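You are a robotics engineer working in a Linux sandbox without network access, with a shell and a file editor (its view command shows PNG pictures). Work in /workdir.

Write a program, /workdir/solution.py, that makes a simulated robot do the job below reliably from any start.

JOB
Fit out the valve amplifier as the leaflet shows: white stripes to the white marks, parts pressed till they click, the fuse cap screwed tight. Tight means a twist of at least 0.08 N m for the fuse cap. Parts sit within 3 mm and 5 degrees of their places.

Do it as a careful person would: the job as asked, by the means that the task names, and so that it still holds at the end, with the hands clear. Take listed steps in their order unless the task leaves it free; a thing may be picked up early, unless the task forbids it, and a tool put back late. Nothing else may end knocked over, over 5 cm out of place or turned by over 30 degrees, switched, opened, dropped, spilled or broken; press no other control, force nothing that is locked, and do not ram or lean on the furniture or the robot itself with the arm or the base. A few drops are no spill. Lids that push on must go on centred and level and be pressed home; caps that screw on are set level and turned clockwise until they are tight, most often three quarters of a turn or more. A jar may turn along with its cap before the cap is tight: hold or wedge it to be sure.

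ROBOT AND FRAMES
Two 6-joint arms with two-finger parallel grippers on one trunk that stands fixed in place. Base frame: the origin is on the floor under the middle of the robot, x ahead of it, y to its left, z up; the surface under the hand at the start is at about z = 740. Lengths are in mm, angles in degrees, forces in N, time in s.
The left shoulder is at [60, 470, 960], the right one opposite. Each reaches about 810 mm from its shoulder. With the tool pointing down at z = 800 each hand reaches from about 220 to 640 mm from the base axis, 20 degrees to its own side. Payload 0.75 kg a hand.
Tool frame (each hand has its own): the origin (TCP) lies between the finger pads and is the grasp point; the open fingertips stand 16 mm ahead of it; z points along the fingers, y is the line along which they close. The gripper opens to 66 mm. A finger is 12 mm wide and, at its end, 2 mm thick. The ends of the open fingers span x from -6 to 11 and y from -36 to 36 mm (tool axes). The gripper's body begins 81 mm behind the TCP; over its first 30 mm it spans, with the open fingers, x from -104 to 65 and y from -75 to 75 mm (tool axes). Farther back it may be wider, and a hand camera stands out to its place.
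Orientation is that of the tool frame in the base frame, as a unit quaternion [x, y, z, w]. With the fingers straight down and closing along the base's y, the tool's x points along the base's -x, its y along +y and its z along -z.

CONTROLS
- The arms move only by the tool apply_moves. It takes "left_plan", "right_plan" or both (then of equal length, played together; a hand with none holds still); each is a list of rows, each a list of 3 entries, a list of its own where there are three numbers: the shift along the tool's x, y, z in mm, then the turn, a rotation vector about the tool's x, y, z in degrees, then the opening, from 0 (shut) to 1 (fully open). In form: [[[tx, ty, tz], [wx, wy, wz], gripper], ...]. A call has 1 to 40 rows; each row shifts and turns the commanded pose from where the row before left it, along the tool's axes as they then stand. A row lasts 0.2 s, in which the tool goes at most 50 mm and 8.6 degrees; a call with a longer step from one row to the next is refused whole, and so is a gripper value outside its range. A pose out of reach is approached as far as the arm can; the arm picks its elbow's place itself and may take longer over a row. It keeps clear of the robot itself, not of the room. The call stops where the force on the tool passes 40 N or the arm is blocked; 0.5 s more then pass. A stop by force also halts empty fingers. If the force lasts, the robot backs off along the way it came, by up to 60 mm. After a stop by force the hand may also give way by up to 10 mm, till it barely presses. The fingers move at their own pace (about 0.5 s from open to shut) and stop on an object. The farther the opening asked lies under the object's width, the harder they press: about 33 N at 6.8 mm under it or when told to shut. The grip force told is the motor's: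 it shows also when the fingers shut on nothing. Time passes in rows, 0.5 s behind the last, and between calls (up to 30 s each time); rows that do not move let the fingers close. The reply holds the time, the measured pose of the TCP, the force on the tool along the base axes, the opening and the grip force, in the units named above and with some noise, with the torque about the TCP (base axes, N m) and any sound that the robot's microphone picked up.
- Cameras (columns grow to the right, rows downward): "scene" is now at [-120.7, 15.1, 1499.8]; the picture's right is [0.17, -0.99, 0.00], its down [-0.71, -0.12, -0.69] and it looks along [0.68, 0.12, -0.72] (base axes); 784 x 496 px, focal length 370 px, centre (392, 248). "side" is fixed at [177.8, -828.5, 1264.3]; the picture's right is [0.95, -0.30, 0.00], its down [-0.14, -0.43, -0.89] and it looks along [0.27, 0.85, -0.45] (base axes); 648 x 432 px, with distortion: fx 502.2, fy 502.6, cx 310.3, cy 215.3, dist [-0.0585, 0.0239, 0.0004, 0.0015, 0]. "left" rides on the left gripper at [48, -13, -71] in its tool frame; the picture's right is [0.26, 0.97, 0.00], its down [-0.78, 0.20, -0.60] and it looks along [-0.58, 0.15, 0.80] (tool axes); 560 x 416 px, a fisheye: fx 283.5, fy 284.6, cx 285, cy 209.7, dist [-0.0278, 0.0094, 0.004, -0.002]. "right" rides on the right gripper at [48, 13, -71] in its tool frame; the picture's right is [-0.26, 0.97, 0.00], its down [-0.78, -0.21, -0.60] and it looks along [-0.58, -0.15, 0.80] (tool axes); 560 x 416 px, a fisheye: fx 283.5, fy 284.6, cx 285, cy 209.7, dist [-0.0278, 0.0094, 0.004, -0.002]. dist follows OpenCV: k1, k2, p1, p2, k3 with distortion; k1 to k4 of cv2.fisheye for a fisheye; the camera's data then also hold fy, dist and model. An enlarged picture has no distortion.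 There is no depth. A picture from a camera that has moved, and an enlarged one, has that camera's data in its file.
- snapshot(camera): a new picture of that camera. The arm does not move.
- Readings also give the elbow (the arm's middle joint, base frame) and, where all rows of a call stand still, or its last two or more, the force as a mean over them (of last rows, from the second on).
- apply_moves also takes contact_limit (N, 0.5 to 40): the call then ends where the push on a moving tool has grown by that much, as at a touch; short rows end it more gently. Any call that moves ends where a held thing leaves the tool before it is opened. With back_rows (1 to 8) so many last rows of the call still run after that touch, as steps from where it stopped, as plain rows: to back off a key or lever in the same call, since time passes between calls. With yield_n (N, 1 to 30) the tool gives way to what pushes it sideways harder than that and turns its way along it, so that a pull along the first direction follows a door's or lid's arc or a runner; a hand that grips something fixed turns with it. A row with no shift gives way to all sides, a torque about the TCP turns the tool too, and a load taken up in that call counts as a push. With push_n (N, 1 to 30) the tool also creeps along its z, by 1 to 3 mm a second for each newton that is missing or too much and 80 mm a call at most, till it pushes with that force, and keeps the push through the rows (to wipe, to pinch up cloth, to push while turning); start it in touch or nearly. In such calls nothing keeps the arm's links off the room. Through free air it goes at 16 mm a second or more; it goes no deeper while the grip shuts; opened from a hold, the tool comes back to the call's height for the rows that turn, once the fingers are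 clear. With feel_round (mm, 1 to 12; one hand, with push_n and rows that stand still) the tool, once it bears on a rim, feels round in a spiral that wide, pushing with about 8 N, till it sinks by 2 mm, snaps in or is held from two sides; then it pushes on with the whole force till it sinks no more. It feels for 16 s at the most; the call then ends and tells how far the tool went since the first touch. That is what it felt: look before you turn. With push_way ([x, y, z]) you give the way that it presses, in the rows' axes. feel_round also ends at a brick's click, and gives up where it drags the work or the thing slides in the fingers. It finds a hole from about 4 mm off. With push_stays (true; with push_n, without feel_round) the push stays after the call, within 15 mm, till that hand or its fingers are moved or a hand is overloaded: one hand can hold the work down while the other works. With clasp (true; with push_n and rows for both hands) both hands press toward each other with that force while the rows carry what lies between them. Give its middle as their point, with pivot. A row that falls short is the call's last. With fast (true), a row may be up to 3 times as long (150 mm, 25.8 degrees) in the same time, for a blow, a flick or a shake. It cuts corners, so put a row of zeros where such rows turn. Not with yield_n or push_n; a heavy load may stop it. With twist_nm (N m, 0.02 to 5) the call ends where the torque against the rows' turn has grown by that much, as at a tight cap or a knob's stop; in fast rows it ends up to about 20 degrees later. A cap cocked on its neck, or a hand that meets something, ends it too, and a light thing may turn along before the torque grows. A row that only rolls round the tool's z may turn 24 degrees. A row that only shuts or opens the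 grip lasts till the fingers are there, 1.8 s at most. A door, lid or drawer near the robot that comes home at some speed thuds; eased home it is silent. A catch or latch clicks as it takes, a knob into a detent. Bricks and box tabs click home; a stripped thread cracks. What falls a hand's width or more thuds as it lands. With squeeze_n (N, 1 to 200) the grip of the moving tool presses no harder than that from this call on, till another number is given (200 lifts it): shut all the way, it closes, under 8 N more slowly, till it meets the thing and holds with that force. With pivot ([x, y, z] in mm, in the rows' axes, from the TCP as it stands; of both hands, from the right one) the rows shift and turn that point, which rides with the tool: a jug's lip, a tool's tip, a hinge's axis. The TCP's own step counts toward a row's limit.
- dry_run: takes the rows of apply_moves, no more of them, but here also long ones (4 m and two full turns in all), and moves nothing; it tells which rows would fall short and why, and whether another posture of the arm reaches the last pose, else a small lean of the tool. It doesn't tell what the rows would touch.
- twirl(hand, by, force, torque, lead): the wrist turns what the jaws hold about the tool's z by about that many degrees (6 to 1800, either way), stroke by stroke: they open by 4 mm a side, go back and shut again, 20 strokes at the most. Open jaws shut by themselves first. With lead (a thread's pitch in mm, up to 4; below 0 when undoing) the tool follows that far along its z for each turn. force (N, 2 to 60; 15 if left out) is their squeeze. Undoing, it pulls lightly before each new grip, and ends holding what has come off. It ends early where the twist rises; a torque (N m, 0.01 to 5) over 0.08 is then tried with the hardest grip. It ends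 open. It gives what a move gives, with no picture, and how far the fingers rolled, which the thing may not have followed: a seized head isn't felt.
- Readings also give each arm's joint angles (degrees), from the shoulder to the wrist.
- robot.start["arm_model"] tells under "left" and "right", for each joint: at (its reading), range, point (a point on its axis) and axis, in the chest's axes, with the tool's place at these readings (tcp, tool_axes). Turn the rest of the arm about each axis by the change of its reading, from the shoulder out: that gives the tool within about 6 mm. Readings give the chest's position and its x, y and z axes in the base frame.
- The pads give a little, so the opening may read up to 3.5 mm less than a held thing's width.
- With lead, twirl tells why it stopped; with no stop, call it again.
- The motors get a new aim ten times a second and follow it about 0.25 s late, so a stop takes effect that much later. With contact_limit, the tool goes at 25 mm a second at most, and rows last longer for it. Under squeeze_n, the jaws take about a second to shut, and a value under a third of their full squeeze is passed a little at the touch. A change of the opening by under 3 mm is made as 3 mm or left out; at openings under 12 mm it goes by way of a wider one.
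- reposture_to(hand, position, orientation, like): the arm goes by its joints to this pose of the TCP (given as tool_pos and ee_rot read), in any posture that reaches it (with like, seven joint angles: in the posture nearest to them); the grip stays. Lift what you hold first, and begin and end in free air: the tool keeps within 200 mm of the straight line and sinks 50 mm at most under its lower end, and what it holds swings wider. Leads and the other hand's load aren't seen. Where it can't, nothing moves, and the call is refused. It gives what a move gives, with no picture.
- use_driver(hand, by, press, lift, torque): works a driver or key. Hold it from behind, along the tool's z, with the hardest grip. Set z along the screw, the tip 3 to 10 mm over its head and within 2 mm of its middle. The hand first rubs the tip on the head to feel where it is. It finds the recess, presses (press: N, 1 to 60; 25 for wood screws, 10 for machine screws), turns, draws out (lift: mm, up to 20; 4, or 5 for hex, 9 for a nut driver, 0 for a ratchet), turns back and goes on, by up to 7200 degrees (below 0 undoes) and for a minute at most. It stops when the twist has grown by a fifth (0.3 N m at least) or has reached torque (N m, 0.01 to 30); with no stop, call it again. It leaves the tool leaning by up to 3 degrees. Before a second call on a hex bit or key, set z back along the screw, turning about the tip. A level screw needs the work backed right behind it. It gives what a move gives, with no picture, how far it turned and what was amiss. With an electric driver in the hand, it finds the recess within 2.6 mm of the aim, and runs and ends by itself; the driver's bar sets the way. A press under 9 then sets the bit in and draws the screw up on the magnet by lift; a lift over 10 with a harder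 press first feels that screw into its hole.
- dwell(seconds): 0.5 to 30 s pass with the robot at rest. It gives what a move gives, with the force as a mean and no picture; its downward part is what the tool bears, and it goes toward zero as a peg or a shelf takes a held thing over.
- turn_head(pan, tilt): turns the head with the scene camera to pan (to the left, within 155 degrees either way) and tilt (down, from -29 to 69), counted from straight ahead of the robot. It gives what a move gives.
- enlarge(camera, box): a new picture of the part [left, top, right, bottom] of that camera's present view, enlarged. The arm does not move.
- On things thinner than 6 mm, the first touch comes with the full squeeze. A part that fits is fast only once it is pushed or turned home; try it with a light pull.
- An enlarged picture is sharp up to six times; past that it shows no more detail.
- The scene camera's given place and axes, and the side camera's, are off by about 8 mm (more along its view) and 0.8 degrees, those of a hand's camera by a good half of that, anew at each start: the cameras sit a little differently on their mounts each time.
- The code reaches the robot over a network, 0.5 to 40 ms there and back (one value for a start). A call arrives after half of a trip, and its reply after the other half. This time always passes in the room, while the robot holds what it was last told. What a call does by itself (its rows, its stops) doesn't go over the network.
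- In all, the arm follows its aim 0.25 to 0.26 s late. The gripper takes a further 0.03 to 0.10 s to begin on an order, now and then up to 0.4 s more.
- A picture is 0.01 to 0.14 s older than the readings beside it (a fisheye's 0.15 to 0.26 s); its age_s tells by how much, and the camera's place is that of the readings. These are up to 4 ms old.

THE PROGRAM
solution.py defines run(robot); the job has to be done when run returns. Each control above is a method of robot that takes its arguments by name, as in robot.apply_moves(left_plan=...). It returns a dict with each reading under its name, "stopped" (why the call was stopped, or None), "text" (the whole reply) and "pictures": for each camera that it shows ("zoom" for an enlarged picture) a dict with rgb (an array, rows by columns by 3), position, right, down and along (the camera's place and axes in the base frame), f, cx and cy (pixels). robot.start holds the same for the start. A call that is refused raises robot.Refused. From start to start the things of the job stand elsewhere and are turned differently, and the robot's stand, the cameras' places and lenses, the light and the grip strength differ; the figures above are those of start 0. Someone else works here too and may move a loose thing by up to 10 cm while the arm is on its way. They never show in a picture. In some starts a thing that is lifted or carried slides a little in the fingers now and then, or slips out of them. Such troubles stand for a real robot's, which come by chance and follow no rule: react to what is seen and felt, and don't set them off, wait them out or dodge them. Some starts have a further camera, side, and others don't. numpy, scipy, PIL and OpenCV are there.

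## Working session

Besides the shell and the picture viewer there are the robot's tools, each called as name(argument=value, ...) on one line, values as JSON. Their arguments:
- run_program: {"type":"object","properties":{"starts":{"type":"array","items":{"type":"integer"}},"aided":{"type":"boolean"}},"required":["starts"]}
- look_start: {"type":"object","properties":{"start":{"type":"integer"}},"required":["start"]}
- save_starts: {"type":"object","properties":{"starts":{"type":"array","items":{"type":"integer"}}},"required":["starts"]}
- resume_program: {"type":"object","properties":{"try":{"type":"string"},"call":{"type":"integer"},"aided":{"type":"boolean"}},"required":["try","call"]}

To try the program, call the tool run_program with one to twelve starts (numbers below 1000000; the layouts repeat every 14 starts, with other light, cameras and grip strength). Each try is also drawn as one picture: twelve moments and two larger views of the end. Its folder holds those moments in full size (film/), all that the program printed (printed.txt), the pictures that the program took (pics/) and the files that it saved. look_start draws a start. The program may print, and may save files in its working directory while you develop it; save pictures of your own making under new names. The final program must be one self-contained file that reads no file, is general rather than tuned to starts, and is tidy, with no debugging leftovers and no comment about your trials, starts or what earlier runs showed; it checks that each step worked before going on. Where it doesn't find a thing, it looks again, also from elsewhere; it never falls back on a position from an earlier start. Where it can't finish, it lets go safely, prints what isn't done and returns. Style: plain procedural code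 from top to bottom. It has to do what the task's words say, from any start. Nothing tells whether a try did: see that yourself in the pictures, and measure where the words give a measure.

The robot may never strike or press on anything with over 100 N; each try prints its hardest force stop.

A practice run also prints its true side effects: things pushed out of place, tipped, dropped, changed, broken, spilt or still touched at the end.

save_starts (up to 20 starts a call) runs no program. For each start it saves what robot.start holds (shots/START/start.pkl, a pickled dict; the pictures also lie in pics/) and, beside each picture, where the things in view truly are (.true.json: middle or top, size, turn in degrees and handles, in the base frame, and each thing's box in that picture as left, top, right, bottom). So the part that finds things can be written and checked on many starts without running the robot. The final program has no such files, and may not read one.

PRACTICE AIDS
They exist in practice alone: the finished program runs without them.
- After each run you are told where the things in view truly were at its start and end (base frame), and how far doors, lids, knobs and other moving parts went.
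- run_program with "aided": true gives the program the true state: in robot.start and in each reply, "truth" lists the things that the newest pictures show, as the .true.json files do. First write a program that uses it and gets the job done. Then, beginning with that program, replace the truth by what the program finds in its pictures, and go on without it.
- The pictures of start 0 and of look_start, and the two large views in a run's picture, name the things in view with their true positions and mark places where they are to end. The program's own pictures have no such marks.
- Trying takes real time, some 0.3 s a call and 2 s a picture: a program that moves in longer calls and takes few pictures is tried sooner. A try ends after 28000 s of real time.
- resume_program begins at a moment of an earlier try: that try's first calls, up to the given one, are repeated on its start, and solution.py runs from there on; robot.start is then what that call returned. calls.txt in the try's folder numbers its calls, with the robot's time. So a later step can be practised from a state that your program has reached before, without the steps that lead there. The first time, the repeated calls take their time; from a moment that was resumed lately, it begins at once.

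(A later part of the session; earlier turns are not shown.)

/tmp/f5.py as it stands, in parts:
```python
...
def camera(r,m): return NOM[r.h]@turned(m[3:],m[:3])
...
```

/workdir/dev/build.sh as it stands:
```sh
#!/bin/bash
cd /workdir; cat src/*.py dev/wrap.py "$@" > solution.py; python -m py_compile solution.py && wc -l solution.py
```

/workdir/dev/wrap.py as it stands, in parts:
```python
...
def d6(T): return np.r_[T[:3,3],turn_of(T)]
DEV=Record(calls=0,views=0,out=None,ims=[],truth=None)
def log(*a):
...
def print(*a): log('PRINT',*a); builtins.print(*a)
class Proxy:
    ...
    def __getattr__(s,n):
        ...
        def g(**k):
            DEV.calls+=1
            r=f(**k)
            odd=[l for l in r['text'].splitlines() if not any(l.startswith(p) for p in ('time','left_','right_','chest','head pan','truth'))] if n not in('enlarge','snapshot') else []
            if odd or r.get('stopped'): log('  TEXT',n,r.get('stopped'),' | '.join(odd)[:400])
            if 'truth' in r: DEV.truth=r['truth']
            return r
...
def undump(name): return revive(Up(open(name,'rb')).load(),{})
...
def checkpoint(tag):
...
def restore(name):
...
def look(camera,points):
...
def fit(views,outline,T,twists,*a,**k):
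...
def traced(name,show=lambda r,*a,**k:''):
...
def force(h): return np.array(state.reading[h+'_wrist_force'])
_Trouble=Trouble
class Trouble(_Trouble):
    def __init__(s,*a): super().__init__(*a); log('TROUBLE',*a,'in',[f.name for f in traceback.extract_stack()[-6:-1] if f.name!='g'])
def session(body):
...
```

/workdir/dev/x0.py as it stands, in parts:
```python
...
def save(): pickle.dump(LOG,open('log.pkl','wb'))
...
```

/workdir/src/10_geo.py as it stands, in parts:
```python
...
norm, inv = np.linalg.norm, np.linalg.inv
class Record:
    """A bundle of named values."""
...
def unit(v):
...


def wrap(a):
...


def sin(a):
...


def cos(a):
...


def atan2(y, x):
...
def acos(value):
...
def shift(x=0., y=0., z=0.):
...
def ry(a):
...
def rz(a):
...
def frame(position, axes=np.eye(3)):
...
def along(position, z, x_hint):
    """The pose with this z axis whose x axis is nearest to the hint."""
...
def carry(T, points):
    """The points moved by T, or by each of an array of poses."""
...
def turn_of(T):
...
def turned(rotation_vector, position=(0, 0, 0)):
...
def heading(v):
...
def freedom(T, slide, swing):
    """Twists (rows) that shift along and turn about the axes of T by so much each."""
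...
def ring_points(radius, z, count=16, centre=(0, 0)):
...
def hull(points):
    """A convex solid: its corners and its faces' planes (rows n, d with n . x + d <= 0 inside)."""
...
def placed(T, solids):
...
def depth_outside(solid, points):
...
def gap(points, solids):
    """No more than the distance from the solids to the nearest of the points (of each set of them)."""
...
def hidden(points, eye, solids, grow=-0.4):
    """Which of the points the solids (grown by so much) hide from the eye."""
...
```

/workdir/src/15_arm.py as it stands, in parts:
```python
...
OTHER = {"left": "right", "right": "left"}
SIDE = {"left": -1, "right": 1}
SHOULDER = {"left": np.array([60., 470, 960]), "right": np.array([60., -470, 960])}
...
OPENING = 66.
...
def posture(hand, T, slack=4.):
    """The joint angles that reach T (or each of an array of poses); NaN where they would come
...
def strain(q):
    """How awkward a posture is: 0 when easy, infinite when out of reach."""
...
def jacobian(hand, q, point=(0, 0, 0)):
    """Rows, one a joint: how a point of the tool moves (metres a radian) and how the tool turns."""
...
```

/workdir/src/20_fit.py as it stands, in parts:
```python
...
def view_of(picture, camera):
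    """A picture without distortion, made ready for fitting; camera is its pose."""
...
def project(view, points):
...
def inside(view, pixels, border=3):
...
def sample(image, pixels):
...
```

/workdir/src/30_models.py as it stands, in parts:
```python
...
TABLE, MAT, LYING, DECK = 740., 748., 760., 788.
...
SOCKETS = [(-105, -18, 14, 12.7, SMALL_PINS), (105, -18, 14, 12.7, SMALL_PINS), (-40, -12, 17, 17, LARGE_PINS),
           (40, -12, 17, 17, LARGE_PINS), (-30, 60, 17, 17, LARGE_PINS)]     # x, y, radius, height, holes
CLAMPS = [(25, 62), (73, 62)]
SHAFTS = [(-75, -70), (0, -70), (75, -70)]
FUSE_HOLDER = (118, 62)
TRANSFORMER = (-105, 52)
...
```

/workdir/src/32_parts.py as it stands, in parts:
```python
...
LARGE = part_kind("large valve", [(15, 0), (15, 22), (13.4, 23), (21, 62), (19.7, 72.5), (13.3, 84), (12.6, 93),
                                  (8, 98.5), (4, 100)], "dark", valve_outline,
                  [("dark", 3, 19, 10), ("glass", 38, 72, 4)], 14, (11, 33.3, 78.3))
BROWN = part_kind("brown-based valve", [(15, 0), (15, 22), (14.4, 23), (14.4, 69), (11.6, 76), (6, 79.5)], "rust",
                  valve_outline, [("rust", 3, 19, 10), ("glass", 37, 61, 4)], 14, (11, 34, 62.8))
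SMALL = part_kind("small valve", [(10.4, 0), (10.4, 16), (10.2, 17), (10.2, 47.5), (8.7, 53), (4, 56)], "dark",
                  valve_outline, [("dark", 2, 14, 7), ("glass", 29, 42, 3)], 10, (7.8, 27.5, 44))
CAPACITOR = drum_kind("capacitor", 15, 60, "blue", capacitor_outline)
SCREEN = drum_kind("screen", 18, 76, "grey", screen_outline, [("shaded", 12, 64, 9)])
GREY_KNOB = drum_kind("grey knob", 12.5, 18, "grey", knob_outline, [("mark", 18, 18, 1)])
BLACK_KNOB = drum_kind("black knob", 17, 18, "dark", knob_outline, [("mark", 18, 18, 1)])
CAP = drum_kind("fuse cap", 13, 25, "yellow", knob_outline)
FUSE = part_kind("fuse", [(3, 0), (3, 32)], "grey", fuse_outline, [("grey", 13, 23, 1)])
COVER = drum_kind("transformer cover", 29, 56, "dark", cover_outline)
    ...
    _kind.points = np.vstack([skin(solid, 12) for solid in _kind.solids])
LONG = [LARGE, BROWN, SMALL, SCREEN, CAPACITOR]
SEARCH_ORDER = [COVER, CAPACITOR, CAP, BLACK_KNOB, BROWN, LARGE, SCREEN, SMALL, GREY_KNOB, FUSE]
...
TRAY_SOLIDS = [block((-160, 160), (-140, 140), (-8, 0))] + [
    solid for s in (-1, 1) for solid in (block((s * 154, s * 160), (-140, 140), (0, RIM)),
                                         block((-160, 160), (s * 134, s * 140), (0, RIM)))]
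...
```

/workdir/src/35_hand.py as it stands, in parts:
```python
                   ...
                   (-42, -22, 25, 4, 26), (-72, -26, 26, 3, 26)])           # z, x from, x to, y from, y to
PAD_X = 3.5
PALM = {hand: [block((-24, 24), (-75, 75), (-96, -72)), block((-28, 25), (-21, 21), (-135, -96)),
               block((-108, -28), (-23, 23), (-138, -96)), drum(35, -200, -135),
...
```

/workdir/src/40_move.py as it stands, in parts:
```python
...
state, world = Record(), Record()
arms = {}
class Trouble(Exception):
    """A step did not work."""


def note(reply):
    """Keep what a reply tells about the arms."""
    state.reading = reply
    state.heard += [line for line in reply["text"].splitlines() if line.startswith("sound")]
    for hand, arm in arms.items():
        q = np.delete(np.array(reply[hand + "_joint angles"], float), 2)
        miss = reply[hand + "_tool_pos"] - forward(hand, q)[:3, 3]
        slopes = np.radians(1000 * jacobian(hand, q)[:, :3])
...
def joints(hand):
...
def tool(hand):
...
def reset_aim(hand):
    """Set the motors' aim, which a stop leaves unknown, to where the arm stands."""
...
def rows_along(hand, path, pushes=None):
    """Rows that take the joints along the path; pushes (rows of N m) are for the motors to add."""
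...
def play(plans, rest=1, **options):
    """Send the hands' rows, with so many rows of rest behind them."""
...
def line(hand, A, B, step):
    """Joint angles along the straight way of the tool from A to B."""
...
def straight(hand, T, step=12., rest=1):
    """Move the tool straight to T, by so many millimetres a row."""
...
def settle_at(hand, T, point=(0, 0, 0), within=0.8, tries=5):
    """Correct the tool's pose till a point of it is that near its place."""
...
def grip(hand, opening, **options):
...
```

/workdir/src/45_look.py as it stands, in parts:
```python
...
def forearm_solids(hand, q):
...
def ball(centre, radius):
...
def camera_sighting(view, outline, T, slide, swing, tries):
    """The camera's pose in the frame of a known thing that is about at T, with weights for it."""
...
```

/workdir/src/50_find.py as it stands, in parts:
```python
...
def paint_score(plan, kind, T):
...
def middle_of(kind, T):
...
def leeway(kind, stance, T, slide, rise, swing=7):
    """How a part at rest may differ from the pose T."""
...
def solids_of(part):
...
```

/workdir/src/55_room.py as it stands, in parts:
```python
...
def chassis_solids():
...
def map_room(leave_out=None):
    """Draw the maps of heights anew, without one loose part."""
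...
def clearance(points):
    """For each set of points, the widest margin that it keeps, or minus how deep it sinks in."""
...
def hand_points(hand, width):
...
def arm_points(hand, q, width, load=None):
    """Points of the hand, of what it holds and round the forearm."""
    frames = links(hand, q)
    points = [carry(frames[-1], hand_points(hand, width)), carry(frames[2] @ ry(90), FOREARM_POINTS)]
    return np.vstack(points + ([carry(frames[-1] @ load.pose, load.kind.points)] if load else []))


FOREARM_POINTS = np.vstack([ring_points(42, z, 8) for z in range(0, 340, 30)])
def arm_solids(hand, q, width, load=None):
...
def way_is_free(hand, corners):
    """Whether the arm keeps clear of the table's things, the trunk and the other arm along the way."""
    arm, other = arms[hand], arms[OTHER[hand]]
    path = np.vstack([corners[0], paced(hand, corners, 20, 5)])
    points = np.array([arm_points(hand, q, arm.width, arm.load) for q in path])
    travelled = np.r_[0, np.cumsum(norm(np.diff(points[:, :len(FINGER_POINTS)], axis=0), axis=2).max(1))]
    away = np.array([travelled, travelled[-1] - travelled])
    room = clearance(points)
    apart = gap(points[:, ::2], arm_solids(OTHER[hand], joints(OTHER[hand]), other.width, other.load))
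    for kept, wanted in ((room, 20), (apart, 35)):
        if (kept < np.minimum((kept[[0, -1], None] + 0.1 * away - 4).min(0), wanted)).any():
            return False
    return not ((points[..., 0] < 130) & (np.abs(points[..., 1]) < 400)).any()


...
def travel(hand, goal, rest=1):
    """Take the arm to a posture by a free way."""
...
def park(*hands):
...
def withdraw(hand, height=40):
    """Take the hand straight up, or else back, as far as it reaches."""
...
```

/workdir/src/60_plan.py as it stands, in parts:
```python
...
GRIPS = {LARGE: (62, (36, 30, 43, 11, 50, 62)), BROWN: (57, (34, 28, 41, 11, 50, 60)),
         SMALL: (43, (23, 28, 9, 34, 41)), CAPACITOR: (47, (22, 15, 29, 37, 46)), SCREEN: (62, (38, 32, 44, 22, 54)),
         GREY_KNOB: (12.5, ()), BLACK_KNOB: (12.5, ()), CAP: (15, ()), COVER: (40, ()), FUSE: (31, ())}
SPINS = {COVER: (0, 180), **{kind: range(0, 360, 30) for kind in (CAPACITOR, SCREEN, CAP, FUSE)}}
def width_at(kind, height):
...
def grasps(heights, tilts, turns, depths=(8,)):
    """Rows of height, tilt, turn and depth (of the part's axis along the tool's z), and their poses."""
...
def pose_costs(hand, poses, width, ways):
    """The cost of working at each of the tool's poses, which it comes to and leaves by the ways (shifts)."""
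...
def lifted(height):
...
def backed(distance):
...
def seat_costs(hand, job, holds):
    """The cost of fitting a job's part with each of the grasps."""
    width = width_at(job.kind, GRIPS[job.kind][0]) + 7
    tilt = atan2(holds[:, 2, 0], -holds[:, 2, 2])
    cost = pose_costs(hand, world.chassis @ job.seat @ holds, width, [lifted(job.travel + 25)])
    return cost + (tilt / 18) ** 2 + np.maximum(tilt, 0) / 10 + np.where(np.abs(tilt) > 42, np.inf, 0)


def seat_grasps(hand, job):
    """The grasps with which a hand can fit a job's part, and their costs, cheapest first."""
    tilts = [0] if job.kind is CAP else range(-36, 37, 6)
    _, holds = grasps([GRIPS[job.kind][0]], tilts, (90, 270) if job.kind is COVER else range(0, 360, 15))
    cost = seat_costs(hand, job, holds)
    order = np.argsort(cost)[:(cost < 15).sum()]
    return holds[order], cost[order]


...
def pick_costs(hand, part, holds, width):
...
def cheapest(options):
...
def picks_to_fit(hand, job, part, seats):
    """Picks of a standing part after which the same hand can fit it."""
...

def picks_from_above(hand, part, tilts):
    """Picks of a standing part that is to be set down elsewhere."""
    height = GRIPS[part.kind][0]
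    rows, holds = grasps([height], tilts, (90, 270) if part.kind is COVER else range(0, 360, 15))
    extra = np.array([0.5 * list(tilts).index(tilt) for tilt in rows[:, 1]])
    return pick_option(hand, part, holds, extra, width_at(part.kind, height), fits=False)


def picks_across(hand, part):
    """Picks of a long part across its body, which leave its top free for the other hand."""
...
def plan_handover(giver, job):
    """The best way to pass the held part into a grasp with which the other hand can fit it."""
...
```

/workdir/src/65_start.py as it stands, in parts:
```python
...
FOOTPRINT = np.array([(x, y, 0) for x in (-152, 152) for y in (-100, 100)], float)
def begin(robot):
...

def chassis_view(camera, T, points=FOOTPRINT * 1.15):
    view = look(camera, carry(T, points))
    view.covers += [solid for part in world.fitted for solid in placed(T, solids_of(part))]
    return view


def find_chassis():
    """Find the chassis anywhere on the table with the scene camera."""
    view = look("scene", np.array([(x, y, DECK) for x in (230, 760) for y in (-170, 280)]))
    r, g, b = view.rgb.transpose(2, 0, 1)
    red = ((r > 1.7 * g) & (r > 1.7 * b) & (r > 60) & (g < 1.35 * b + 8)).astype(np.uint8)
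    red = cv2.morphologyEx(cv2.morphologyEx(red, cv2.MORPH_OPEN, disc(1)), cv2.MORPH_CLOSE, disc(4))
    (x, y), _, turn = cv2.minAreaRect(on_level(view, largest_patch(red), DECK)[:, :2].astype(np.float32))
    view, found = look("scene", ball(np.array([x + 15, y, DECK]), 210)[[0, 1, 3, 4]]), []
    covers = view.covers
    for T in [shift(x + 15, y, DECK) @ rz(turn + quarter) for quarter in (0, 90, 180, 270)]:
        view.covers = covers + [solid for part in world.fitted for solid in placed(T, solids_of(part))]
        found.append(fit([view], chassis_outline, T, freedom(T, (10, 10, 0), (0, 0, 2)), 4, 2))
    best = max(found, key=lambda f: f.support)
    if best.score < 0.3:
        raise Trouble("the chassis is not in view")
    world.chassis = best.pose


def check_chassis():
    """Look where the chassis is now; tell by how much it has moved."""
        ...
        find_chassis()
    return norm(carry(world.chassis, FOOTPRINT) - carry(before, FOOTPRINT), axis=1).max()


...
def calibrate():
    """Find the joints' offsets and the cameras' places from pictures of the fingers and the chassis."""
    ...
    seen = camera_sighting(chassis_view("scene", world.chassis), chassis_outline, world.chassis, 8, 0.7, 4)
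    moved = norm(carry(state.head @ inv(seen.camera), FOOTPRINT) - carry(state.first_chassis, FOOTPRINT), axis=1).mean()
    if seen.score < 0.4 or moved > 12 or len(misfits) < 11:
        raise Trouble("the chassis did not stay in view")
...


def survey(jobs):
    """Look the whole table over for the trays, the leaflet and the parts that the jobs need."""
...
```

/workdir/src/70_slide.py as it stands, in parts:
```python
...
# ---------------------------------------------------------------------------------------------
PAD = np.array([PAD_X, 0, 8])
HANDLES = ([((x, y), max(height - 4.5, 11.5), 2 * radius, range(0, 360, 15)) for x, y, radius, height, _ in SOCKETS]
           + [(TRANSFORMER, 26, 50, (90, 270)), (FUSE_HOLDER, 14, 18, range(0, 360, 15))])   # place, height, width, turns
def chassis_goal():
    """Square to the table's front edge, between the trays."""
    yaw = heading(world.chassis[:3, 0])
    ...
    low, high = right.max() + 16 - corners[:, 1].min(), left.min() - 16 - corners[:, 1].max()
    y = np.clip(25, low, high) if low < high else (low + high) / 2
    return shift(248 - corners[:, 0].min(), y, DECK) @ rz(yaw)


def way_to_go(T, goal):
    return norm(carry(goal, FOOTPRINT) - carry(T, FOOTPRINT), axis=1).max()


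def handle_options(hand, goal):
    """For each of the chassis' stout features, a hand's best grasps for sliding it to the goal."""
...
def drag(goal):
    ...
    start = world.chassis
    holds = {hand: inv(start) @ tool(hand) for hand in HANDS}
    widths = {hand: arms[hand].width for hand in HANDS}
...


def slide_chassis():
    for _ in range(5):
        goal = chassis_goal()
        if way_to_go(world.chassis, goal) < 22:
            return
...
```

```bash
cd /workdir; python - <<'E'
def sub(p,a,b):
    s=open(p).read(); assert a in s,(p,a); open(p,'w').write(s.replace(a,b))
sub('src/55_room.py','''    return not ((points[..., 0] < 130) & (np.abs(points[..., 1]) < 400)).any()''','''    return points[:, :-len(FOREARM_POINTS), 0].min() > 60''')
sub('src/55_room.py','''    points = [carry(frames[-1], hand_points(hand, width)), carry(frames[2] @ ry(90), FOREARM_POINTS)]
    return np.vstack(points + ([carry(frames[-1] @ load.pose, load.kind.points)] if load else []))''','''    held = [carry(frames[-1] @ load.pose, load.kind.points)] if load else []
    return np.vstack([carry(frames[-1], hand_points(hand, width)), *held, carry(frames[2] @ ry(90), FOREARM_POINTS)])''')
sub('src/65_start.py','''    find_chassis()
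    state.first_chassis,''','''    first = camera_sighting(find_chassis(), chassis_outline, world.chassis, 8, 0.7, 4)
    state.first_chassis,''')
sub('src/65_start.py','''    world.chassis = best.pose
''','''    world.chassis = best.pose
    return view
''')
sub('src/65_start.py','''    moved = norm(carry(state.head @ inv(seen.camera), FOOTPRINT) - carry(state.first_chassis, FOOTPRINT), axis=1).mean()
    if seen.score < 0.4 or moved > 12 or len(misfits) < 11:''','''    if seen.score < 0.4 or way_to_go(inv(first.camera), inv(seen.camera)) > 5 or len(misfits) < 11:''')
sub('src/65_start.py','''    return norm(carry(world.chassis, FOOTPRINT) - carry(before, FOOTPRINT), axis=1).max()''','''    return way_to_go(before, world.chassis)''')
sub('src/70_slide.py','''def way_to_go(T, goal):
    return norm(carry(goal, FOOTPRINT) - carry(T, FOOTPRINT), axis=1).max()


''','')
sub('src/65_start.py','''def chassis_view(''','''def way_to_go(T, goal):
    return norm(carry(goal, FOOTPRINT) - carry(T, FOOTPRINT), axis=1).max()


def chassis_view(''')
sub('src/70_slide.py','''def slide_chassis():
    for _ in range(5):
        goal = chassis_goal()
''','''def slide_chassis(goal):
    for _ in range(5):
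''')
sub('src/70_slide.py','''holds = {hand: inv(start) @ tool(hand) for hand in HANDS}''','''holds = {hand: shift(z=-3) @ inv(start) @ tool(hand) for hand in HANDS}''')
sub('dev/wrap.py',"('time','left_','right_',","('time','left joints','right joints','left_','right_',")
sub('src/70_slide.py','''PAD = np.array([PAD_X, 0, 8])
''','')
sub('src/35_hand.py','''PAD_X = 3.5
''','''PAD = np.array([3.5, 0, 8])
''')
sub('src/60_plan.py','PAD_X','PAD[0]')
E
cat > src/75_pick.py <<'E'


# ---------------------------------------------------------------------------------------------
# Picking parts up, looking them over, passing them on and setting them down
# ---------------------------------------------------------------------------------------------
def part_view(camera, kind, T, border):
    return look(camera, ball(middle_of(kind, T), np.hypot(kind.radius, kind.height / 2) + border))


def flipped(kind, T):
    return T @ shift(z=kind.height) @ ry(180)


def stripe_turn(view, kind, T):
    """By how much a part at T has to be turned about its axis to match the white stripe in the view."""
    turns = np.arange(0, 360, 0.5)
    out, side = np.column_stack([sin(turns), -cos(turns), 0 * turns]), np.column_stack([cos(turns), sin(turns), 0 * turns])
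    if kind.pins:
        (radius, _), (_, neck), *_ = kind.profile
        middles = np.array([(radius + 0.3) * out + z * Z for z in np.linspace(0.25, 0.75, 7) * neck])
        half, facing = 1.5, (unit(carry(inv(T), view.camera[:3, 3]) - middles[3]) * out).sum(1) > 0.35
    else:
        middles = np.array([r * out + (kind.height + 0.2) * Z for r in np.linspace(0.35, 0.8, 7) * kind.radius])
        half, facing = 1., True
    shares = np.array([-1.6, -0.6, 0, 0.6, 1.6])[:, None, None, None]
    points = carry(T, middles + shares * half * side)
    light = np.log(sample(view.rgb, project(view, points)).min(-1) + 15)
    steps = np.median([light[1:4].min(0) - light[[0, 4]].max(0), light[[1, 3]].sum(0) - light[[0, 4]].sum(0)], axis=1)
    seen = facing & ~hidden(points[2, 3], view.camera[:3, 3], view.covers, 0.5) & inside(view, project(view, points[2, 3]))
    best = np.argmax(steps[0] * seen)
    near = (np.arange(-16, 17) + best) % len(turns)
    weights = np.maximum(steps[1][near] - 0.5 * steps[1][best], 1e-9)
    return turns[best] + 0.5 * np.arange(-16, 17) @ weights / weights.sum(), steps[0][best] * seen[best]


def look_closely(hand, part):
    """Measure a loose part's pose with the hand's camera."""
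    kind = part.kind
    view = part_view(hand, kind, part.pose, 22)
    view.covers += chassis_solids() + [solids_of(other)[0] for other in world.loose if other is not part]
    guesses = [part.pose] + [flipped(kind, part.pose)] * (part.stance == "lying" and kind is not SCREEN)
    found = [fit([view], kind.outline, T, leeway(kind, part.stance, T, 6, 3), 5) for T in guesses]
    scores = [f.score * paint_score(view, kind, f.pose) ** 0.5 for f in found]
    if max(scores) < 0.27:
        raise Missing(f"the {kind.name} is not where it was")
    part.pose = found[np.argmax(scores)].pose
    if kind in KNOBS:
        turn, clarity = stripe_turn(view, kind, part.pose)
        part.pose = part.pose @ rz(turn)


def load_leeway(T, slide=3, swing=5):
    """How a part may shift in the fingers of a tool at T."""
    return freedom(T @ shift(*PAD), (slide, 0.5, slide), (0.8, swing, 0.8))


def measure_load(hand, view, slide=3, swing=5):
    load, T = arms[hand].load, tool(hand)
    found = fit([view], load.kind.outline, T @ load.pose, load_leeway(T, slide, swing), 4)
    load.pose = inv(T) @ found.pose
    return found.score


def close_on(hand, kind, T, width):
    """Shut the fingers on the part at T; it is then the hand's load."""
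    if not width - 6 < grip(hand, 0) < width + 2.5:
        return False
    pose = inv(tool(hand)) @ T
    middle = pose[:3, 3] + pose[:3, 2] * ((PAD - pose[:3, 3]) @ pose[:3, 2])
    if kind is not COVER:
        square = np.cross(pose[:3, 2], pose[:3, 2] * [1, 0, 1])
        pose = shift(*middle * [1, 0, 1]) @ turned(np.degrees(square)) @ shift(*-middle) @ pose
    arms[hand].load = Record(kind=kind, pose=pose, width=arms[hand].width)
    return True


def approach(hand, T):
    """A posture from which the hand's camera sees the place of a grasp at T."""
    for back, up in ((65, 0), (45, 25), (25, 40), (40, 0), (25, 0)):
        q = posture(hand, shift(z=up) @ T @ shift(z=-back), 2)
        if np.abs(q - posture(hand, T, 0)).max() < 60:
            return q
    raise Trouble("a place is out of reach")


def pick_up(parts, choose):
    """Pick up the part that is easiest to get; choose(hand, part) tells the ways of doing so."""
    options = []
    for part in parts:
        map_room(part)
        options += [Record(**vars(option), part=part) for hand in HANDS for option in choose(hand, part)]
    option = cheapest(options)
    if not option:
        raise Trouble(f"there is no grasp on the {parts[0].kind.name}")
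    hand, part = option.hand, option.part
    map_room()
    park(OTHER[hand])
    for _ in range(3):
        arms[hand].opening = OPENING
        travel(hand, approach(hand, part.pose @ option.hold), 2)
        look_closely(hand, part)
        map_room(part)
        option = cheapest(choose(hand, part))
        map_room()
        if not option:
            raise Missing(f"there is no grasp on the {part.kind.name}")
        goal = part.pose @ option.hold
        if np.abs(posture(hand, goal) - joints(hand)).max() < 45 and norm(turn_of(inv(tool(hand)) @ goal)) < 25:
            break
    else:
        travel(hand, approach(hand, goal))
    arms[hand].opening = option.opening
    straight(hand, goal @ shift(z=-24))
    straight(hand, goal, 5)
    settle_at(hand, goal, PAD, 1, 3)
    world.loose.remove(part)
    map_room()
    if not close_on(hand, part.kind, part.pose, option.width):
        grip(hand, option.opening)
        straight(hand, goal @ shift(z=-24))
        raise Missing(f"the grasp on the {part.kind.name} missed")
    straight(hand, shift(z=30) @ goal, 6)
    return option


def show(hand, point, facing):
    """Hold a point of the load up with a direction of it (both in the tool's frame) towards the scene camera."""
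    eye, arm = state.head[:3, 3], arms[hand]
    places = [(x, -SIDE[hand] * y, z) for x in (260, 360) for y in (90, 220) for z in (1000, 1100)]
    poses = np.array([along(place, eye - place, Z) @ rz(spin) for place in np.array(places) for spin in range(0, 360, 15)])
    poses = poses @ inv(along(point, facing, np.roll(facing, 1) + 0.1))
    q = posture(hand, poses)
    cost = strain(q) + np.nan_to_num(np.abs(q - joints(hand)).max(1)) / 40 + norm(poses[:, :3, 3] - eye, axis=1) / 150
    other = arm_solids(OTHER[hand], joints(OTHER[hand]), OPENING)
    for i in np.argsort(cost)[:min(40, np.isfinite(cost).sum())]:
        points = arm_points(hand, q[i], arm.width, arm.load)
        if (clearance(points[None])[0] >= 20 and gap(points, other) > 40 and points[:-len(FOREARM_POINTS), 0].min() > 80
                and not hidden(ball(carry(poses[i], point), 20), eye, forearm_solids(hand, q[i]) + other).any()):
            travel(hand, q[i], 2)
            T = tool(hand) @ arm.load.pose
            view = part_view("scene", arm.load.kind, T, 12)
            found = fit([view], arm.load.kind.outline, T, freedom(frame(carry(T, Z * 20)), (3, 3, 3), (1.5, 1.5, 1.5)), 4)
            return view, found.pose
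    raise Trouble("the part can't be shown to the camera")


def find_stripe(hand, bearings):
    """Turn the held valve's pose about its axis till its stripe is right; bearings: the sides to look at."""
    load = arms[hand].load
    for bearing in bearings:
        view, T = show(hand, carry(load.pose, 10 * Z), bearing)
        turn, clarity = stripe_turn(view, load.kind, T)
        if clarity > 0.45:
            load.pose = load.pose @ rz(turn)
            return True
    return False


def end_is_closed(view, T):
    """Whether the upper end of the screen at T is evenly lit, as the inside of a tube is not."""
    points = carry(T, np.vstack([ring_points(r, SCREEN.height, 24) for r in (3, 6, 9, 12, 14)]))
    light = np.log(sample(view.rgb, project(view, points)).mean(-1) + 10)
    return np.ptp(np.percentile(light, (5, 95))) < 0.1


def look_over(hand):
    """Find out just how a long part lies in the hand that picked it up."""
    load = arms[hand].load
    view = part_view(hand, load.kind, tool(hand) @ load.pose, 12)
    if measure_load(hand, view) < 0.2:
        raise Missing(f"the {load.kind.name} is not in the hand")
    axis = load.pose[:3, 2]
    ahead = unit(Z - axis * axis[2])
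    if load.kind.pins:
        turn, clarity = stripe_turn(view, load.kind, tool(hand) @ load.pose)
        if clarity > 0.45:
            load.pose = load.pose @ rz(turn)
        elif not find_stripe(hand, [cos(a) * ahead + sin(a) * Y for a in (60, -60, 0, 100, -100)]):
            raise Trouble(f"the stripe of the {load.kind.name} is not to be seen")
    if load.kind is SCREEN:
        view, T = show(hand, carry(load.pose, Z * SCREEN.height), unit(axis + 0.7 * ahead))
        if not end_is_closed(view, T):
            load.pose = flipped(SCREEN, load.pose)


def hand_over(giver, job):
    """Pass the load into a grasp with which the other hand can fit it."""
    taker, load = OTHER[giver], arms[giver].load
    plan = plan_handover(giver, job)
    if not plan:
        raise Trouble(f"the {load.kind.name} can't be passed on as it is held")
    travel(giver, posture(giver, plan.pose))
    T = tool(giver) @ load.pose
    arms[taker].opening = plan.opening
    travel(taker, posture(taker, T @ shift(z=55) @ plan.hold, 0), 2)
    T = tool(giver) @ load.pose
    found = fit([part_view(taker, load.kind, T, 15)], load.kind.outline, T,
                freedom(T @ shift(z=load.kind.height / 2), (3, 3, 2), (1.5, 1.5, 0)), 4)
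    T = found.pose if found.score > 0.25 else T
    straight(taker, T @ plan.hold, 6)
    settle_at(taker, T @ plan.hold, PAD, 1, 3)
    if not close_on(taker, load.kind, T, plan.width):
        grip(taker, plan.opening)
        straight(taker, T @ shift(z=55) @ plan.hold)
        raise Trouble(f"the {load.kind.name} was not taken over")
    arms[giver].load = None
    grip(giver, load.width + 14)
    straight(giver, tool(giver) @ shift(z=-60), 12, 0)
    park(giver)
    return taker


def bare_places(room, keep_off=()):
    """Points of the bare table between the trays' outer edges that have so much room round them."""
    edges = np.vstack([carry(T, TRAY_SOLIDS[0].points) for T in world.trays])[:, 1]
    grid = np.array([(x, y, TABLE) for x in range(275, 640, 25) for y in np.arange(edges.min() + 50, edges.max() - 50, 25)])
    around = grid[:, None] + np.vstack([ring_points(r, 10, 12) for r in (0, room / 2, room)])
    free = clearance(around) >= 20
    for solid in keep_off:
        free &= gap(around, [solid]) > 15
    return grid[free]


def ferries(hand, part, job=None, keep_off=()):
    """Picks of a standing part with a place to set it down: if for a job, one from where a hand can fit it."""
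    height, turns = GRIPS[part.kind][0], (90, 270) if part.kind is COVER else range(0, 360, 30)
    width = width_at(part.kind, height)
    rests = np.array([frame(place) @ rz(spin) for place in bare_places(part.kind.radius + 10, keep_off)
                      for spin in range(0, 360, 30)]).reshape(-1, 4, 4)
    later = norm(rests[:, :3, 3] - part.pose[:3, 3], axis=1) / 150
    if job:
        fits = [pose_costs(taker, rests @ hold, min(width + 12, OPENING), [backed(25), lifted(30)]) + cost
                for taker in HANDS for hold, cost in itertools.islice(zip(*seat_grasps(taker, job)), 0, 12, 2)]
        later = np.min(fits + [np.full(len(rests), np.inf)], 0)
    rests, later = rests[later < 25], later[later < 25]
    rows, holds = grasps([height], range(-40, 41, 10), turns)
    picks = pick_costs(hand, part, holds, min(width + 10, OPENING)) + (rows[:, 1] / 30) ** 2 + np.maximum(rows[:, 1], 0) / 15
    holds, picks = holds[picks < 25], picks[picks < 25]
    rough = strain(posture(hand, rests[:, None] @ holds)) + later[:, None] + picks
    i, k = np.unravel_index(np.argsort(rough, axis=None)[:300], rough.shape)
    cost = pose_costs(hand, rests[i] @ holds[k], min(width + 10, OPENING), [lifted(30)]) + later[i] + picks[k]
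    return [Record(hand=hand, hold=holds[k[n]], cost=cost[n] + 4, opening=min(width + 10, OPENING), width=width,
                   fits=False, rest=rests[i[n]]) for n in np.argsort(cost)[:1]]


def set_down(hand, rest, stance):
    """Set the load down at a pose on the table."""
    load = arms[hand].load
    goal = rest @ inv(load.pose)
    travel(hand, posture(hand, shift(z=25) @ goal, 0))
    straight(hand, shift(z=3) @ goal, 6)
    straight(hand, shift(z=-1.5) @ goal, 2)
    arms[hand].load = None
    world.loose.append(Record(kind=load.kind, stance=stance, pose=rest, score=1))
    grip(hand, load.width + 13)
    withdraw(hand)
    map_room()
E
cat > src/80_fit.py <<'E'


# ---------------------------------------------------------------------------------------------
# Fitting parts
# ---------------------------------------------------------------------------------------------
def take(job):
    """Get a part for the job into a hand that can fit it, and tell which hand that is."""
    if job.kind in LONG:
        giver = pick_up(loose(job.kind), picks_across).hand
        look_over(giver)
        hand = hand_over(giver, job)
        if job.kind.pins:
            load = arms[hand].load
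            if not find_stripe(hand, [carry(load.pose @ rz(a), -Y - 0.3 * Z) - load.pose[:3, 3] for a in (0, 35, -35)]):
                raise Trouble(f"the stripe of the {job.kind.name} is not to be seen")
        return hand
    seats = {hand: seat_grasps(hand, job) for hand in HANDS}

    def choose(hand, part):
        direct = picks_to_fit(hand, job, part, seats[hand])
        if job.kind is FUSE or min((option.cost for option in direct), default=np.inf) < 7:
            return direct
        return direct + ferries(hand, part, job)

    for _ in range(3):
        option = pick_up(loose(job.kind), choose)
        if option.fits:
            return option.hand
        set_down(option.hand, option.rest, "standing")
    raise Trouble(f"no hand can fit the {job.kind.name}")


def loose(kind):
    parts = [part for part in world.loose if part.kind is kind]
    if not parts:
        raise Missing(f"the {kind.name} is not to be seen")
    return parts


def line_up(hand, job):
    """Bring the load over its seat, and tell the seat's pose as the hand's camera sees it."""
    load = arms[hand].load
    spins = np.array([rz(spin) for spin in SPINS.get(job.kind, [0])])
    cost = seat_costs(hand, job, spins @ inv(load.pose))
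    if not np.isfinite(cost.min()):
        raise Trouble(f"the seat of the {job.kind.name} is out of reach")
    seat = job.seat @ spins[cost.argmin()]
    park(OTHER[hand])
    travel(hand, posture(hand, world.chassis @ seat @ shift(z=job.travel + 20) @ inv(load.pose), 0), 2)
    around = np.clip(job.seat[:3, 3] * [1, 1, 0] + ring_points(110, 0, 8), (-150, -100, 0), (150, 100, 0))
    held = carry(inv(world.chassis) @ tool(hand) @ load.pose, load.kind.points)
    view = chassis_view(hand, world.chassis, np.vstack([around, held]))
    if measure_load(hand, view, 2, 3) < 0.2:
        raise Trouble(f"the {job.kind.name} is not to be seen in the hand")
    if job.kind in KNOBS:
        load.pose = load.pose @ rz(stripe_turn(view, job.kind, tool(hand) @ load.pose)[0])
    view.covers += placed(tool(hand), solids_of(load))
    found = fit([view], chassis_outline, world.chassis, freedom(world.chassis @ job.seat, (4, 4, 3), (1, 1, 1)), 4)
    if found.score < 0.4:
        raise Moved("the chassis is not where it was")
    return found.pose @ seat


def height_over(hand, seat):
    return (inv(seat) @ tool(hand) @ arms[hand].load.pose)[2, 3]


def bear_down(hand, seat, height, force):
    """Move the load down its seat's axis to a height, pressing with a force on top of that."""
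    load = arms[hand].load
    path = line(hand, seat @ shift(z=height_over(hand, seat)) @ inv(load.pose), seat @ shift(z=height) @ inv(load.pose), 2)
    pushes = [jacobian(hand, q, load.pose[:3, 3])[:, :3] @ (-force * seat[:3, 2]) for q in path]
    play({hand: rows_along(hand, path, pushes)})
    return height_over(hand, seat)


def insert(hand, job, seat):
    """Put the load into its seat and press till it clicks."""
    load = arms[hand].load
    above = seat @ shift(z=job.travel + 3) @ inv(load.pose)
    straight(hand, above, 5)
    settle_at(hand, above, load.pose[:3, 3], 0.5)
    state.heard = []
    height = bear_down(hand, seat, job.travel - 5, 0)
    for force in (3, 8, 15, 22, 28):
        if any("click" in sound for sound in state.heard):
            break
        height = bear_down(hand, seat, max(height - 6, -1), force)
    bear_down(hand, seat, height - 0.1, 0)
    return height


def let_go(hand):
    width, arms[hand].load = arms[hand].width, None
    grip(hand, width + 10)
    withdraw(hand)
E
python - <<'E'
def sub(p,a,b):
    s=open(p).read(); assert a in s,(p,a); open(p,'w').write(s.replace(a,b))
sub('/workdir/src/40_move.py','''    """A step did not work."""
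''','''    """A step did not work."""


class Missing(Trouble):
    """A loose part is not where it was thought to be."""


class Moved(Trouble):
    """The chassis is not where it was thought to be."""
''')
sub('/workdir/src/32_parts.py','''LONG = [LARGE, BROWN, SMALL, SCREEN, CAPACITOR]''','''LONG, KNOBS = [LARGE, BROWN, SMALL, SCREEN, CAPACITOR], [BLACK_KNOB, GREY_KNOB]''')
sub('/workdir/dev/wrap.py','''_Trouble=Trouble
class Trouble(_Trouble):
    def __init__(s,*a): super().__init__(*a); log('TROUBLE',*a,'in',[f.name for f in traceback.extract_stack()[-6:-1] if f.name!='g'])''','''def _init(s,*a): Exception.__init__(s,*a); log('TROUBLE',*a,'in',[f.name for f in traceback.extract_stack()[-7:-1] if f.name!='g'])
Trouble.__init__=_init''')
E
cat > src/90_run.py <<'E'


# ---------------------------------------------------------------------------------------------
# The job, in the leaflet's order: the part, its place, the height of its foot when it is home
# and how far it goes into or over its seat.
# ---------------------------------------------------------------------------------------------
STEPS = ([(COVER, TRANSFORMER, 0, 51), (FUSE, FUSE_HOLDER, -10, 30), (CAP, FUSE_HOLDER, 5, 15)]
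         + [(CAPACITOR, place, 0, 12) for place in CLAMPS]
         + [(SMALL, socket[:2], 12.7, 10) for socket in SOCKETS[:2]] + [(BROWN, SOCKETS[4][:2], 17, 14)]
         + [(SCREEN, socket[:2], 0, 69) for socket in SOCKETS[:2]]
         + [(LARGE, socket[:2], 17, 14) for socket in SOCKETS[2:4]]
         + [(BLACK_KNOB, SHAFTS[1], 3, 13), (GREY_KNOB, SHAFTS[0], 3, 13), (GREY_KNOB, SHAFTS[2], 3, 13)])
JOBS = [Record(kind=kind, seat=shift(*place, z), travel=way) for kind, place, z, way in STEPS]


def clear_the_way(goal):
    """Move the small standing parts that the chassis would push along."""
    way = hull(np.vstack([carry(T, FOOTPRINT + z * Z) for T in (world.chassis, goal) for z in (0, -50)]))
    for part in list(world.loose):
        if part.kind in KNOBS + [CAP] and depth_outside(way, carry(part.pose, part.kind.points)).min() < 8:
            option = pick_up([part], lambda hand, part: ferries(hand, part, keep_off=[way]))
            set_down(option.hand, option.rest, "standing")
E
cat > dev/tr.py <<'E'
traced('grip',lambda r,*a,**k:r); traced('check_chassis',lambda r:(round(r,1),d6(world.chassis)))
traced('choose_handles',lambda r,g:r and [(h,carry(o.hold,PAD).round(),int(acos(-o.hold[2,2])),round(float(o.cost),1)) for h,o in r.items()])
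def hs(H): return 'z%.0f t%.0f turn%.0f'%(carry(H,PAD)[2],atan2(H[2,0],-H[2,2]),heading(H[:3,1]))
traced('pick_up',lambda o,*a:(o.hand,hs(o.hold),'cost %.1f'%o.cost,o.fits,getattr(o,'rest',np.eye(4))[:2,3],'q',joints(o.hand)))
traced('plan_handover',lambda o,*a:o and (hs(o.hold),'cost %.1f'%o.cost,o.pose[:3,3]))
traced('stripe_turn',lambda r,*a:np.array([wrap(r[0]),r[1]*10]))
traced('end_is_closed',lambda r,view,T:(r,np.ptp(np.percentile(np.log(sample(view.rgb,project(view,carry(T,np.vstack([ring_points(r,76,24) for r in (3,6,9,12,14)])))).mean(-1)+10),(5,95)))))
traced('bear_down',lambda r,h,seat,*a:(d6(inv(seat)@tool(h)@arms[h].load.pose),'F',force(h),'w',arms[h].width))
traced('line_up',lambda r,h,job:(hs(inv(arms[h].load.pose)),'q',joints(h)))
traced('set_down'); traced('drag',lambda r,g:(d6(world.chassis),[arms[h].width for h in HANDS]))
E
cat > dev/y2.py <<'E'
def attempt(job):
    log('======== JOB',job.kind.name,job.seat[:3,3])
    try:
        hand=take(job); checkpoint('taken'); seat=line_up(hand,job); insert(hand,job,seat)
        if job.kind is CAP:
            r=note(state.robot.twirl(hand=hand,by=540,force=20,torque=0.12,lead=2)); reset_aim(hand); arms[hand].opening=arms[hand].width
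        let_go(hand); world.fitted.append(Record(kind=job.kind,pose=job.seat)); map_room(); park(hand)
        chassis_view('scene',world.chassis)
    except Trouble as t:
        for h in HANDS:
            if arms[h].load: raise
        for h in HANDS: withdraw(h)
        survey(JOBS[JOBS.index(job)+1:])
@session
def run(robot):
    begin(robot); calibrate(); log('chassis',d6(world.chassis))
    survey(JOBS); checkpoint('surveyed'); goal=chassis_goal(); clear_the_way(goal)
    slide_chassis(goal); survey(JOBS)
    for job in JOBS[:6]:
        checkpoint('job %d'%JOBS.index(job)); attempt(job)
E
dev/build.sh dev/tr.py dev/y2.py
cat > dev/off.py <<'E'
import sys; sys.path.insert(0,'/workdir')
import glob as _g
for _f in sorted(_g.glob('/workdir/src/*.py'))+['/workdir/dev/wrap.py']: exec(compile(open(_f).read(),_f,'exec'))
import glob, json
from PIL import Image
DEV.out=sys.stdout; print=builtins.print; fit=_fit; find_parts=_find_parts
def getview(run,i):
    D=undump('%s/v/%03d.pkl'%(rundir(run),i)); v=view_of(dict(rgb=cv2.imdecode(D['png'],1),f=D['f'],cx=D['centre'][0]+.5,cy=D['centre'][1]+.5),D['camera']); v.covers=D['covers']; v.D=D; return v
def rundir(r): return r if '/' in r else glob.glob('/workdir/runs/%s_start%s'%tuple(r.split(':')))[0]
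def sheet(ims,out='/workdir/view/a.png',cols=3,w=None):
    if w: ims=[cv2.resize(i,(w,int(i.shape[0]*w/i.shape[1])),interpolation=cv2.INTER_AREA) for i in ims]
    H=max(i.shape[0] for i in ims);W=max(i.shape[1] for i in ims);cols=min(cols,len(ims))
    M=np.zeros((H*((len(ims)+cols-1)//cols),W*cols,3),np.uint8)
    for k,i in enumerate(ims): M[(k//cols)*H:(k//cols)*H+i.shape[0],(k%cols)*W:(k%cols)*W+i.shape[1]]=i
    Image.fromarray(M).save(out)
E
cat > dev/sv.py <<'E'
# usage: sv.py run:start:ids ... [w=400] [c=4] [raw]
import sys,glob,pickle,numpy as np,cv2,os
w,c,raw,ims=400,4,False,[]
class U(pickle.Unpickler):
    def persistent_load(s,n): return n
for a in sys.argv[1:]:
    if a.startswith('w='): w=int(a[2:])
    elif a.startswith('c='): c=int(a[2:])
    elif a=='raw': raw=not raw
    else:
        r,s,ids=a.split(':'); d=glob.glob('/workdir/runs/%s_start%s'%(r,s))[0]
        for part in ids.split(','):
            lo,*hi=map(int,part.split('-'))
            for i in range(lo,(hi or [lo])[0]+1):
                p='%s/v/%03d'%(d,i)
                if not os.path.exists(p+'.pkl'): continue
                if os.path.exists(p+'.jpg') and not raw: im=cv2.imread(p+'.jpg')
                else: im=cv2.imdecode(U(open(p+'.pkl','rb')).load()['png'],1)[...,::-1].copy(); cv2.putText(im,str(i),(4,16),0,.55,(0,255,255),1)
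                h,ww=im.shape[:2]
                if ww>h: im=im[:,(ww-h)//2:(ww+h)//2] if 'wide' not in os.environ else im
                ims.append(im)
ims=[cv2.resize(i,(w,int(i.shape[0]*w/i.shape[1])),interpolation=cv2.INTER_AREA) for i in ims]
H=max(i.shape[0] for i in ims); c=min(c,len(ims)); M=np.zeros((H*((len(ims)+c-1)//c),w*c,3),np.uint8)
for k,i in enumerate(ims): M[k//c*H:k//c*H+i.shape[0],k%c*w:k%c*w+w]=i
cv2.imwrite('/workdir/view/a.png',M)
E
cat > /tmp/t20.py <<'E'
exec(open('/workdir/dev/off.py').read())
for r in ('014:6','014:10'):
    restore(sorted(glob.glob(rundir(r)+'/ck*'))[-1]); world.fitted=[]
    for job in JOBS:
        t=time.time(); map_room(); s={h:seat_grasps(h,job) for h in HANDS}
        line_='%s seats %s'%(job.kind.name,[round(float(s[h][1][0]),1) if len(s[h][1]) else None for h in HANDS])
        part=[p for p in world.loose if p.kind is job.kind][0]; map_room(part)
        if job.kind not in LONG:
            for h in HANDS:
                o=cheapest(picks_to_fit(h,job,part,s[h])); f=cheapest(ferries(h,part,job))
                line_+=' | %s direct %s ferry %s'%(h,o and round(o.cost,1),f and (round(float(f.cost),1),f.rest[:2,3]))
        else:
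            o=cheapest([o for h in HANDS for o in picks_across(h,part)]); line_+=' pick %s %.1f'%(o.hand,o.cost)
            arms[o.hand].load=Record(kind=job.kind,pose=inv(o.hold)); arms[o.hand].width=o.width
            p=plan_handover(o.hand,job); line_+=' handover %s'%(p and (round(float(p.cost),1),p.pose[:3,3]),); arms[o.hand].load=None
        world.loose.remove(part); world.fitted.append(Record(kind=job.kind,pose=job.seat))
        print(line_,'%.1fs'%(time.time()-t))
E
export OMP_NUM_THREADS=1 OPENBLAS_NUM_THREADS=1; python /tmp/t20.py
```

```text
2169 solution.py
transformer cover seats [0.3, None] | left direct None ferry None | right direct None ferry None 0.2s
fuse seats [None, None] | left direct None ferry None | right direct None ferry None 0.1s
fuse cap seats [None, 0.3] | left direct None ferry None | right direct None ferry (5.1, array([ 300. , -148.6])) 0.2s
capacitor seats [0.0, 0.4] pick right 3.5 handover (1.0, array([ 337.2,  -69.8, 1012.4])) 0.3s
capacitor seats [0.4, 0.0] pick right 2.0 handover (1.5, array([ 344. ,  -69.4, 1085.5])) 0.3s
small valve seats [0.0, 3.2] pick left 6.4 handover None 0.2s
small valve seats [0.1, 0.0] pick left 1.4 handover (0.8, array([ 334.8,  157.8, 1089.8])) 0.2s
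brown-based valve seats [0.0, 1.9] pick left 8.7 handover (2.9, array([ 431.3,  165.5, 1072.8])) 0.2s
screen seats [0.0, 4.0] pick left 0.3 handover (5.1, array([ 423.8,  142.5, 1015.3])) 0.5s
screen seats [0.1, 0.0] pick left 0.7 handover (1.0, array([ 333.1,  149.7, 1013. ])) 0.5s
large valve seats [0.0, 1.0] pick left 3.0 handover (4.1, array([ 427.1,  152.5, 1008. ])) 0.2s
large valve seats [0.0, 0.0] pick left 1.3 handover (1.0, array([ 429.7,  -48.1, 1075.3])) 0.3s
black knob seats [0.1, 0.1] | left direct None ferry None | right direct 0.4 ferry (4.3, array([ 350. , -323.6])) 0.5s
grey knob seats [0.0, 1.8] | left direct None ferry None | right direct 2.5 ferry (6.3, array([ 300. , -198.6])) 0.5s
grey knob seats [0.1, 0.0] | left direct None ferry (7.1, array([575. , 201.4])) | right direct None ferry None 0.4s
transformer cover seats [0.3, 0.4] | left direct None ferry None | right direct 0.7 ferry (4.8, array([ 325. , -171.3])) 0.2s
fuse seats [None, None] | left direct None ferry None | right direct None ferry None 0.1s
fuse cap seats [1.7, None] | left direct None ferry None | right direct None ferry None 0.1s
capacitor seats [0.0, 2.0] pick right 4.6 handover (1.4, array([ 415.3,  -64.6, 1021.3])) 0.3s
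capacitor seats [0.0, 5.1] pick right 2.9 handover (1.0, array([ 422.6,  -72.6, 1094.7])) 0.3s
small valve seats [0.0, 0.0] pick left 1.0 handover (1.1, array([ 416.8,   49. , 1015.4])) 0.4s
small valve seats [1.3, 1.8] pick left 11.1 handover (4.8, array([ 414.8,   42.4, 1092.5])) 0.2s
brown-based valve seats [0.0, 1.0] pick left 1.8 handover (2.6, array([ 420. ,   42.6, 1020.6])) 0.2s
screen seats [0.0, 0.0] pick left 0.2 handover (1.0, array([ 328.7,  141.1, 1096.7])) 0.3s
screen seats [1.8, 1.8] pick left 0.2 handover (2.7, array([ 330.3,   41.2, 1096.8])) 0.4s
large valve seats [0.0, 0.0] pick left 0.6 handover (1.0, array([ 326.2,  -47.7, 1086.9])) 0.4s
large valve seats [0.4, 0.5] pick left 2.5 handover (1.9, array([ 310.7,  -46.5, 1007.1])) 0.2s
black knob seats [None, 0.1] | left direct None ferry None | right direct 0.3 ferry (4.4, array([ 275. , -146.3])) 0.2s
grey knob seats [0.2, 0.1] | left direct None ferry None | right direct 0.4 ferry (4.3, array([ 325. , -246.3])) 0.6s
grey knob seats [None, 0.2] | left direct None ferry None | right direct 0.8 ferry (4.8, array([ 350. , -296.3])) 0.3s
```

```bash
cd /workdir; cat > dev/sub.py <<'E'
def sub(p,a,b):
    p='/workdir/'+p; s=open(p).read(); assert a in s,(p,a); assert s.count(a)==1,('many',p,a); open(p,'w').write(s.replace(a,b))
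def redef(p,name,new):
    import re
    p='/workdir/'+p; s=open(p).read(); m=re.search(r'^def %s\(.*?(?=^\S|\Z)'%name,s,re.S|re.M)
    m=re.compile(r'^def %s\(.*\n(?:(?:[ \t].*)?\n)*'%name,re.M).search(s); assert m,name
    tail='\n\n' if m.end()<len(s) else ''
    open(p,'w').write(s[:m.start()]+((new.strip('\n')+'\n'+tail) if new.strip() else '')+s[m.end():])
E
python - <<'E'
exec(open('/workdir/dev/sub.py').read())
sub('src/60_plan.py','''    tilts = [0] if job.kind is CAP else range(-36, 37, 6)
    _, holds = grasps([GRIPS[job.kind][0]], tilts, (90''','''    _, holds = grasps([GRIPS[job.kind][0]], range(-36, 37, 6), (90''')
sub('src/90_run.py','(FUSE, FUSE_HOLDER, -10, 30)','(FUSE, FUSE_HOLDER, 0, 20)')
sub('src/75_pick.py','''        fits = [pose_costs(taker, rests @ hold, min(width + 12, OPENING), [backed(25), lifted(30)]) + cost
                for taker in HANDS for hold, cost in itertools.islice(zip(*seat_grasps(taker, job)), 0, 12, 2)]
        later = np.min(fits + [np.full(len(rests), np.inf)], 0)
''','''        later = np.full(len(rests), np.inf)
        for taker in HANDS:
            holds, costs = seat_grasps(taker, job)
            for i in np.unique(holds[:, 2, 0].round(2), return_index=True)[1]:
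                cost = pose_costs(taker, rests @ holds[i], min(width + 12, OPENING), [backed(25), lifted(30)])
                later = np.minimum(later, cost + costs[i])
''')
redef('src/60_plan.py','picks_from_above','')
E
export OMP_NUM_THREADS=1 OPENBLAS_NUM_THREADS=1; python /tmp/t20.py | grep -v handover; dev/build.sh dev/tr.py dev/y2.py
```

```text
transformer cover seats [0.3, None] | left direct None ferry None | right direct None ferry (7.5, array([ 275. , -173.6])) 0.3s
fuse seats [2.0, 0.3] | left direct None ferry None | right direct 0.6 ferry (4.6, array([ 375. , -198.6])) 1.0s
fuse cap seats [1.3, 0.3] | left direct None ferry None | right direct None ferry (5.1, array([ 325. , -148.6])) 0.7s
black knob seats [0.1, 0.1] | left direct None ferry None | right direct 0.4 ferry (4.3, array([ 300. , -223.6])) 1.0s
grey knob seats [0.0, 1.8] | left direct None ferry None | right direct 2.5 ferry (6.3, array([ 325. , -273.6])) 1.0s
grey knob seats [0.1, 0.0] | left direct None ferry (7.1, array([525. , 176.4])) | right direct None ferry None 1.1s
transformer cover seats [0.3, 0.4] | left direct None ferry None | right direct 0.7 ferry (4.8, array([ 325. , -296.3])) 0.4s
fuse seats [1.0, None] | left direct None ferry None | right direct None ferry (6.5, array([ 275. , -121.3])) 0.6s
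fuse cap seats [0.5, None] | left direct None ferry None | right direct None ferry (6.5, array([ 275. , -121.3])) 0.4s
black knob seats [None, 0.1] | left direct None ferry None | right direct 0.3 ferry (4.4, array([ 350. , -171.3])) 0.5s
grey knob seats [0.2, 0.1] | left direct None ferry None | right direct 0.4 ferry (4.3, array([ 350. , -196.3])) 1.0s
grey knob seats [None, 0.2] | left direct None ferry None | right direct 0.8 ferry (4.8, array([ 300. , -146.3])) 0.5s
2163 solution.py
```

```bash
cd /workdir; python - <<'E'
exec(open('/workdir/dev/sub.py').read())
sub('src/60_plan.py','range(-36, 37, 6)','range(-48, 49, 6)')
sub('src/60_plan.py','np.abs(tilt) > 42','np.abs(tilt) > 56')
sub('src/70_slide.py','''    y = np.clip(25, low, high) if low < high else (low + high) / 2
    return shift(248 - corners[:, 0].min(), y, DECK) @ rz(yaw)''','''    places = [shift(242 - corners[:, 0].min(), y, DECK) @ rz(yaw)
              for y in np.linspace(min(low, (low + high) / 2), max(high, (low + high) / 2), 30)]
    reach = lambda T: min(norm(carry(T, (*FUSE_HOLDER, 0))[:2] - SHOULDER[hand][:2]) for hand in HANDS)
    return min(places, key=lambda T: abs(T[1, 3] - 25) + 5 * max(reach(T) - 583, 0))''')
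sub('src/70_slide.py','"""Square to the table\'s front edge, between the trays."""','"""Square to the table\'s front edge, between the trays, with the fuse holder right under a hand."""')
E
dev/build.sh dev/tr.py dev/y2.py
```

```text
2165 solution.py
```

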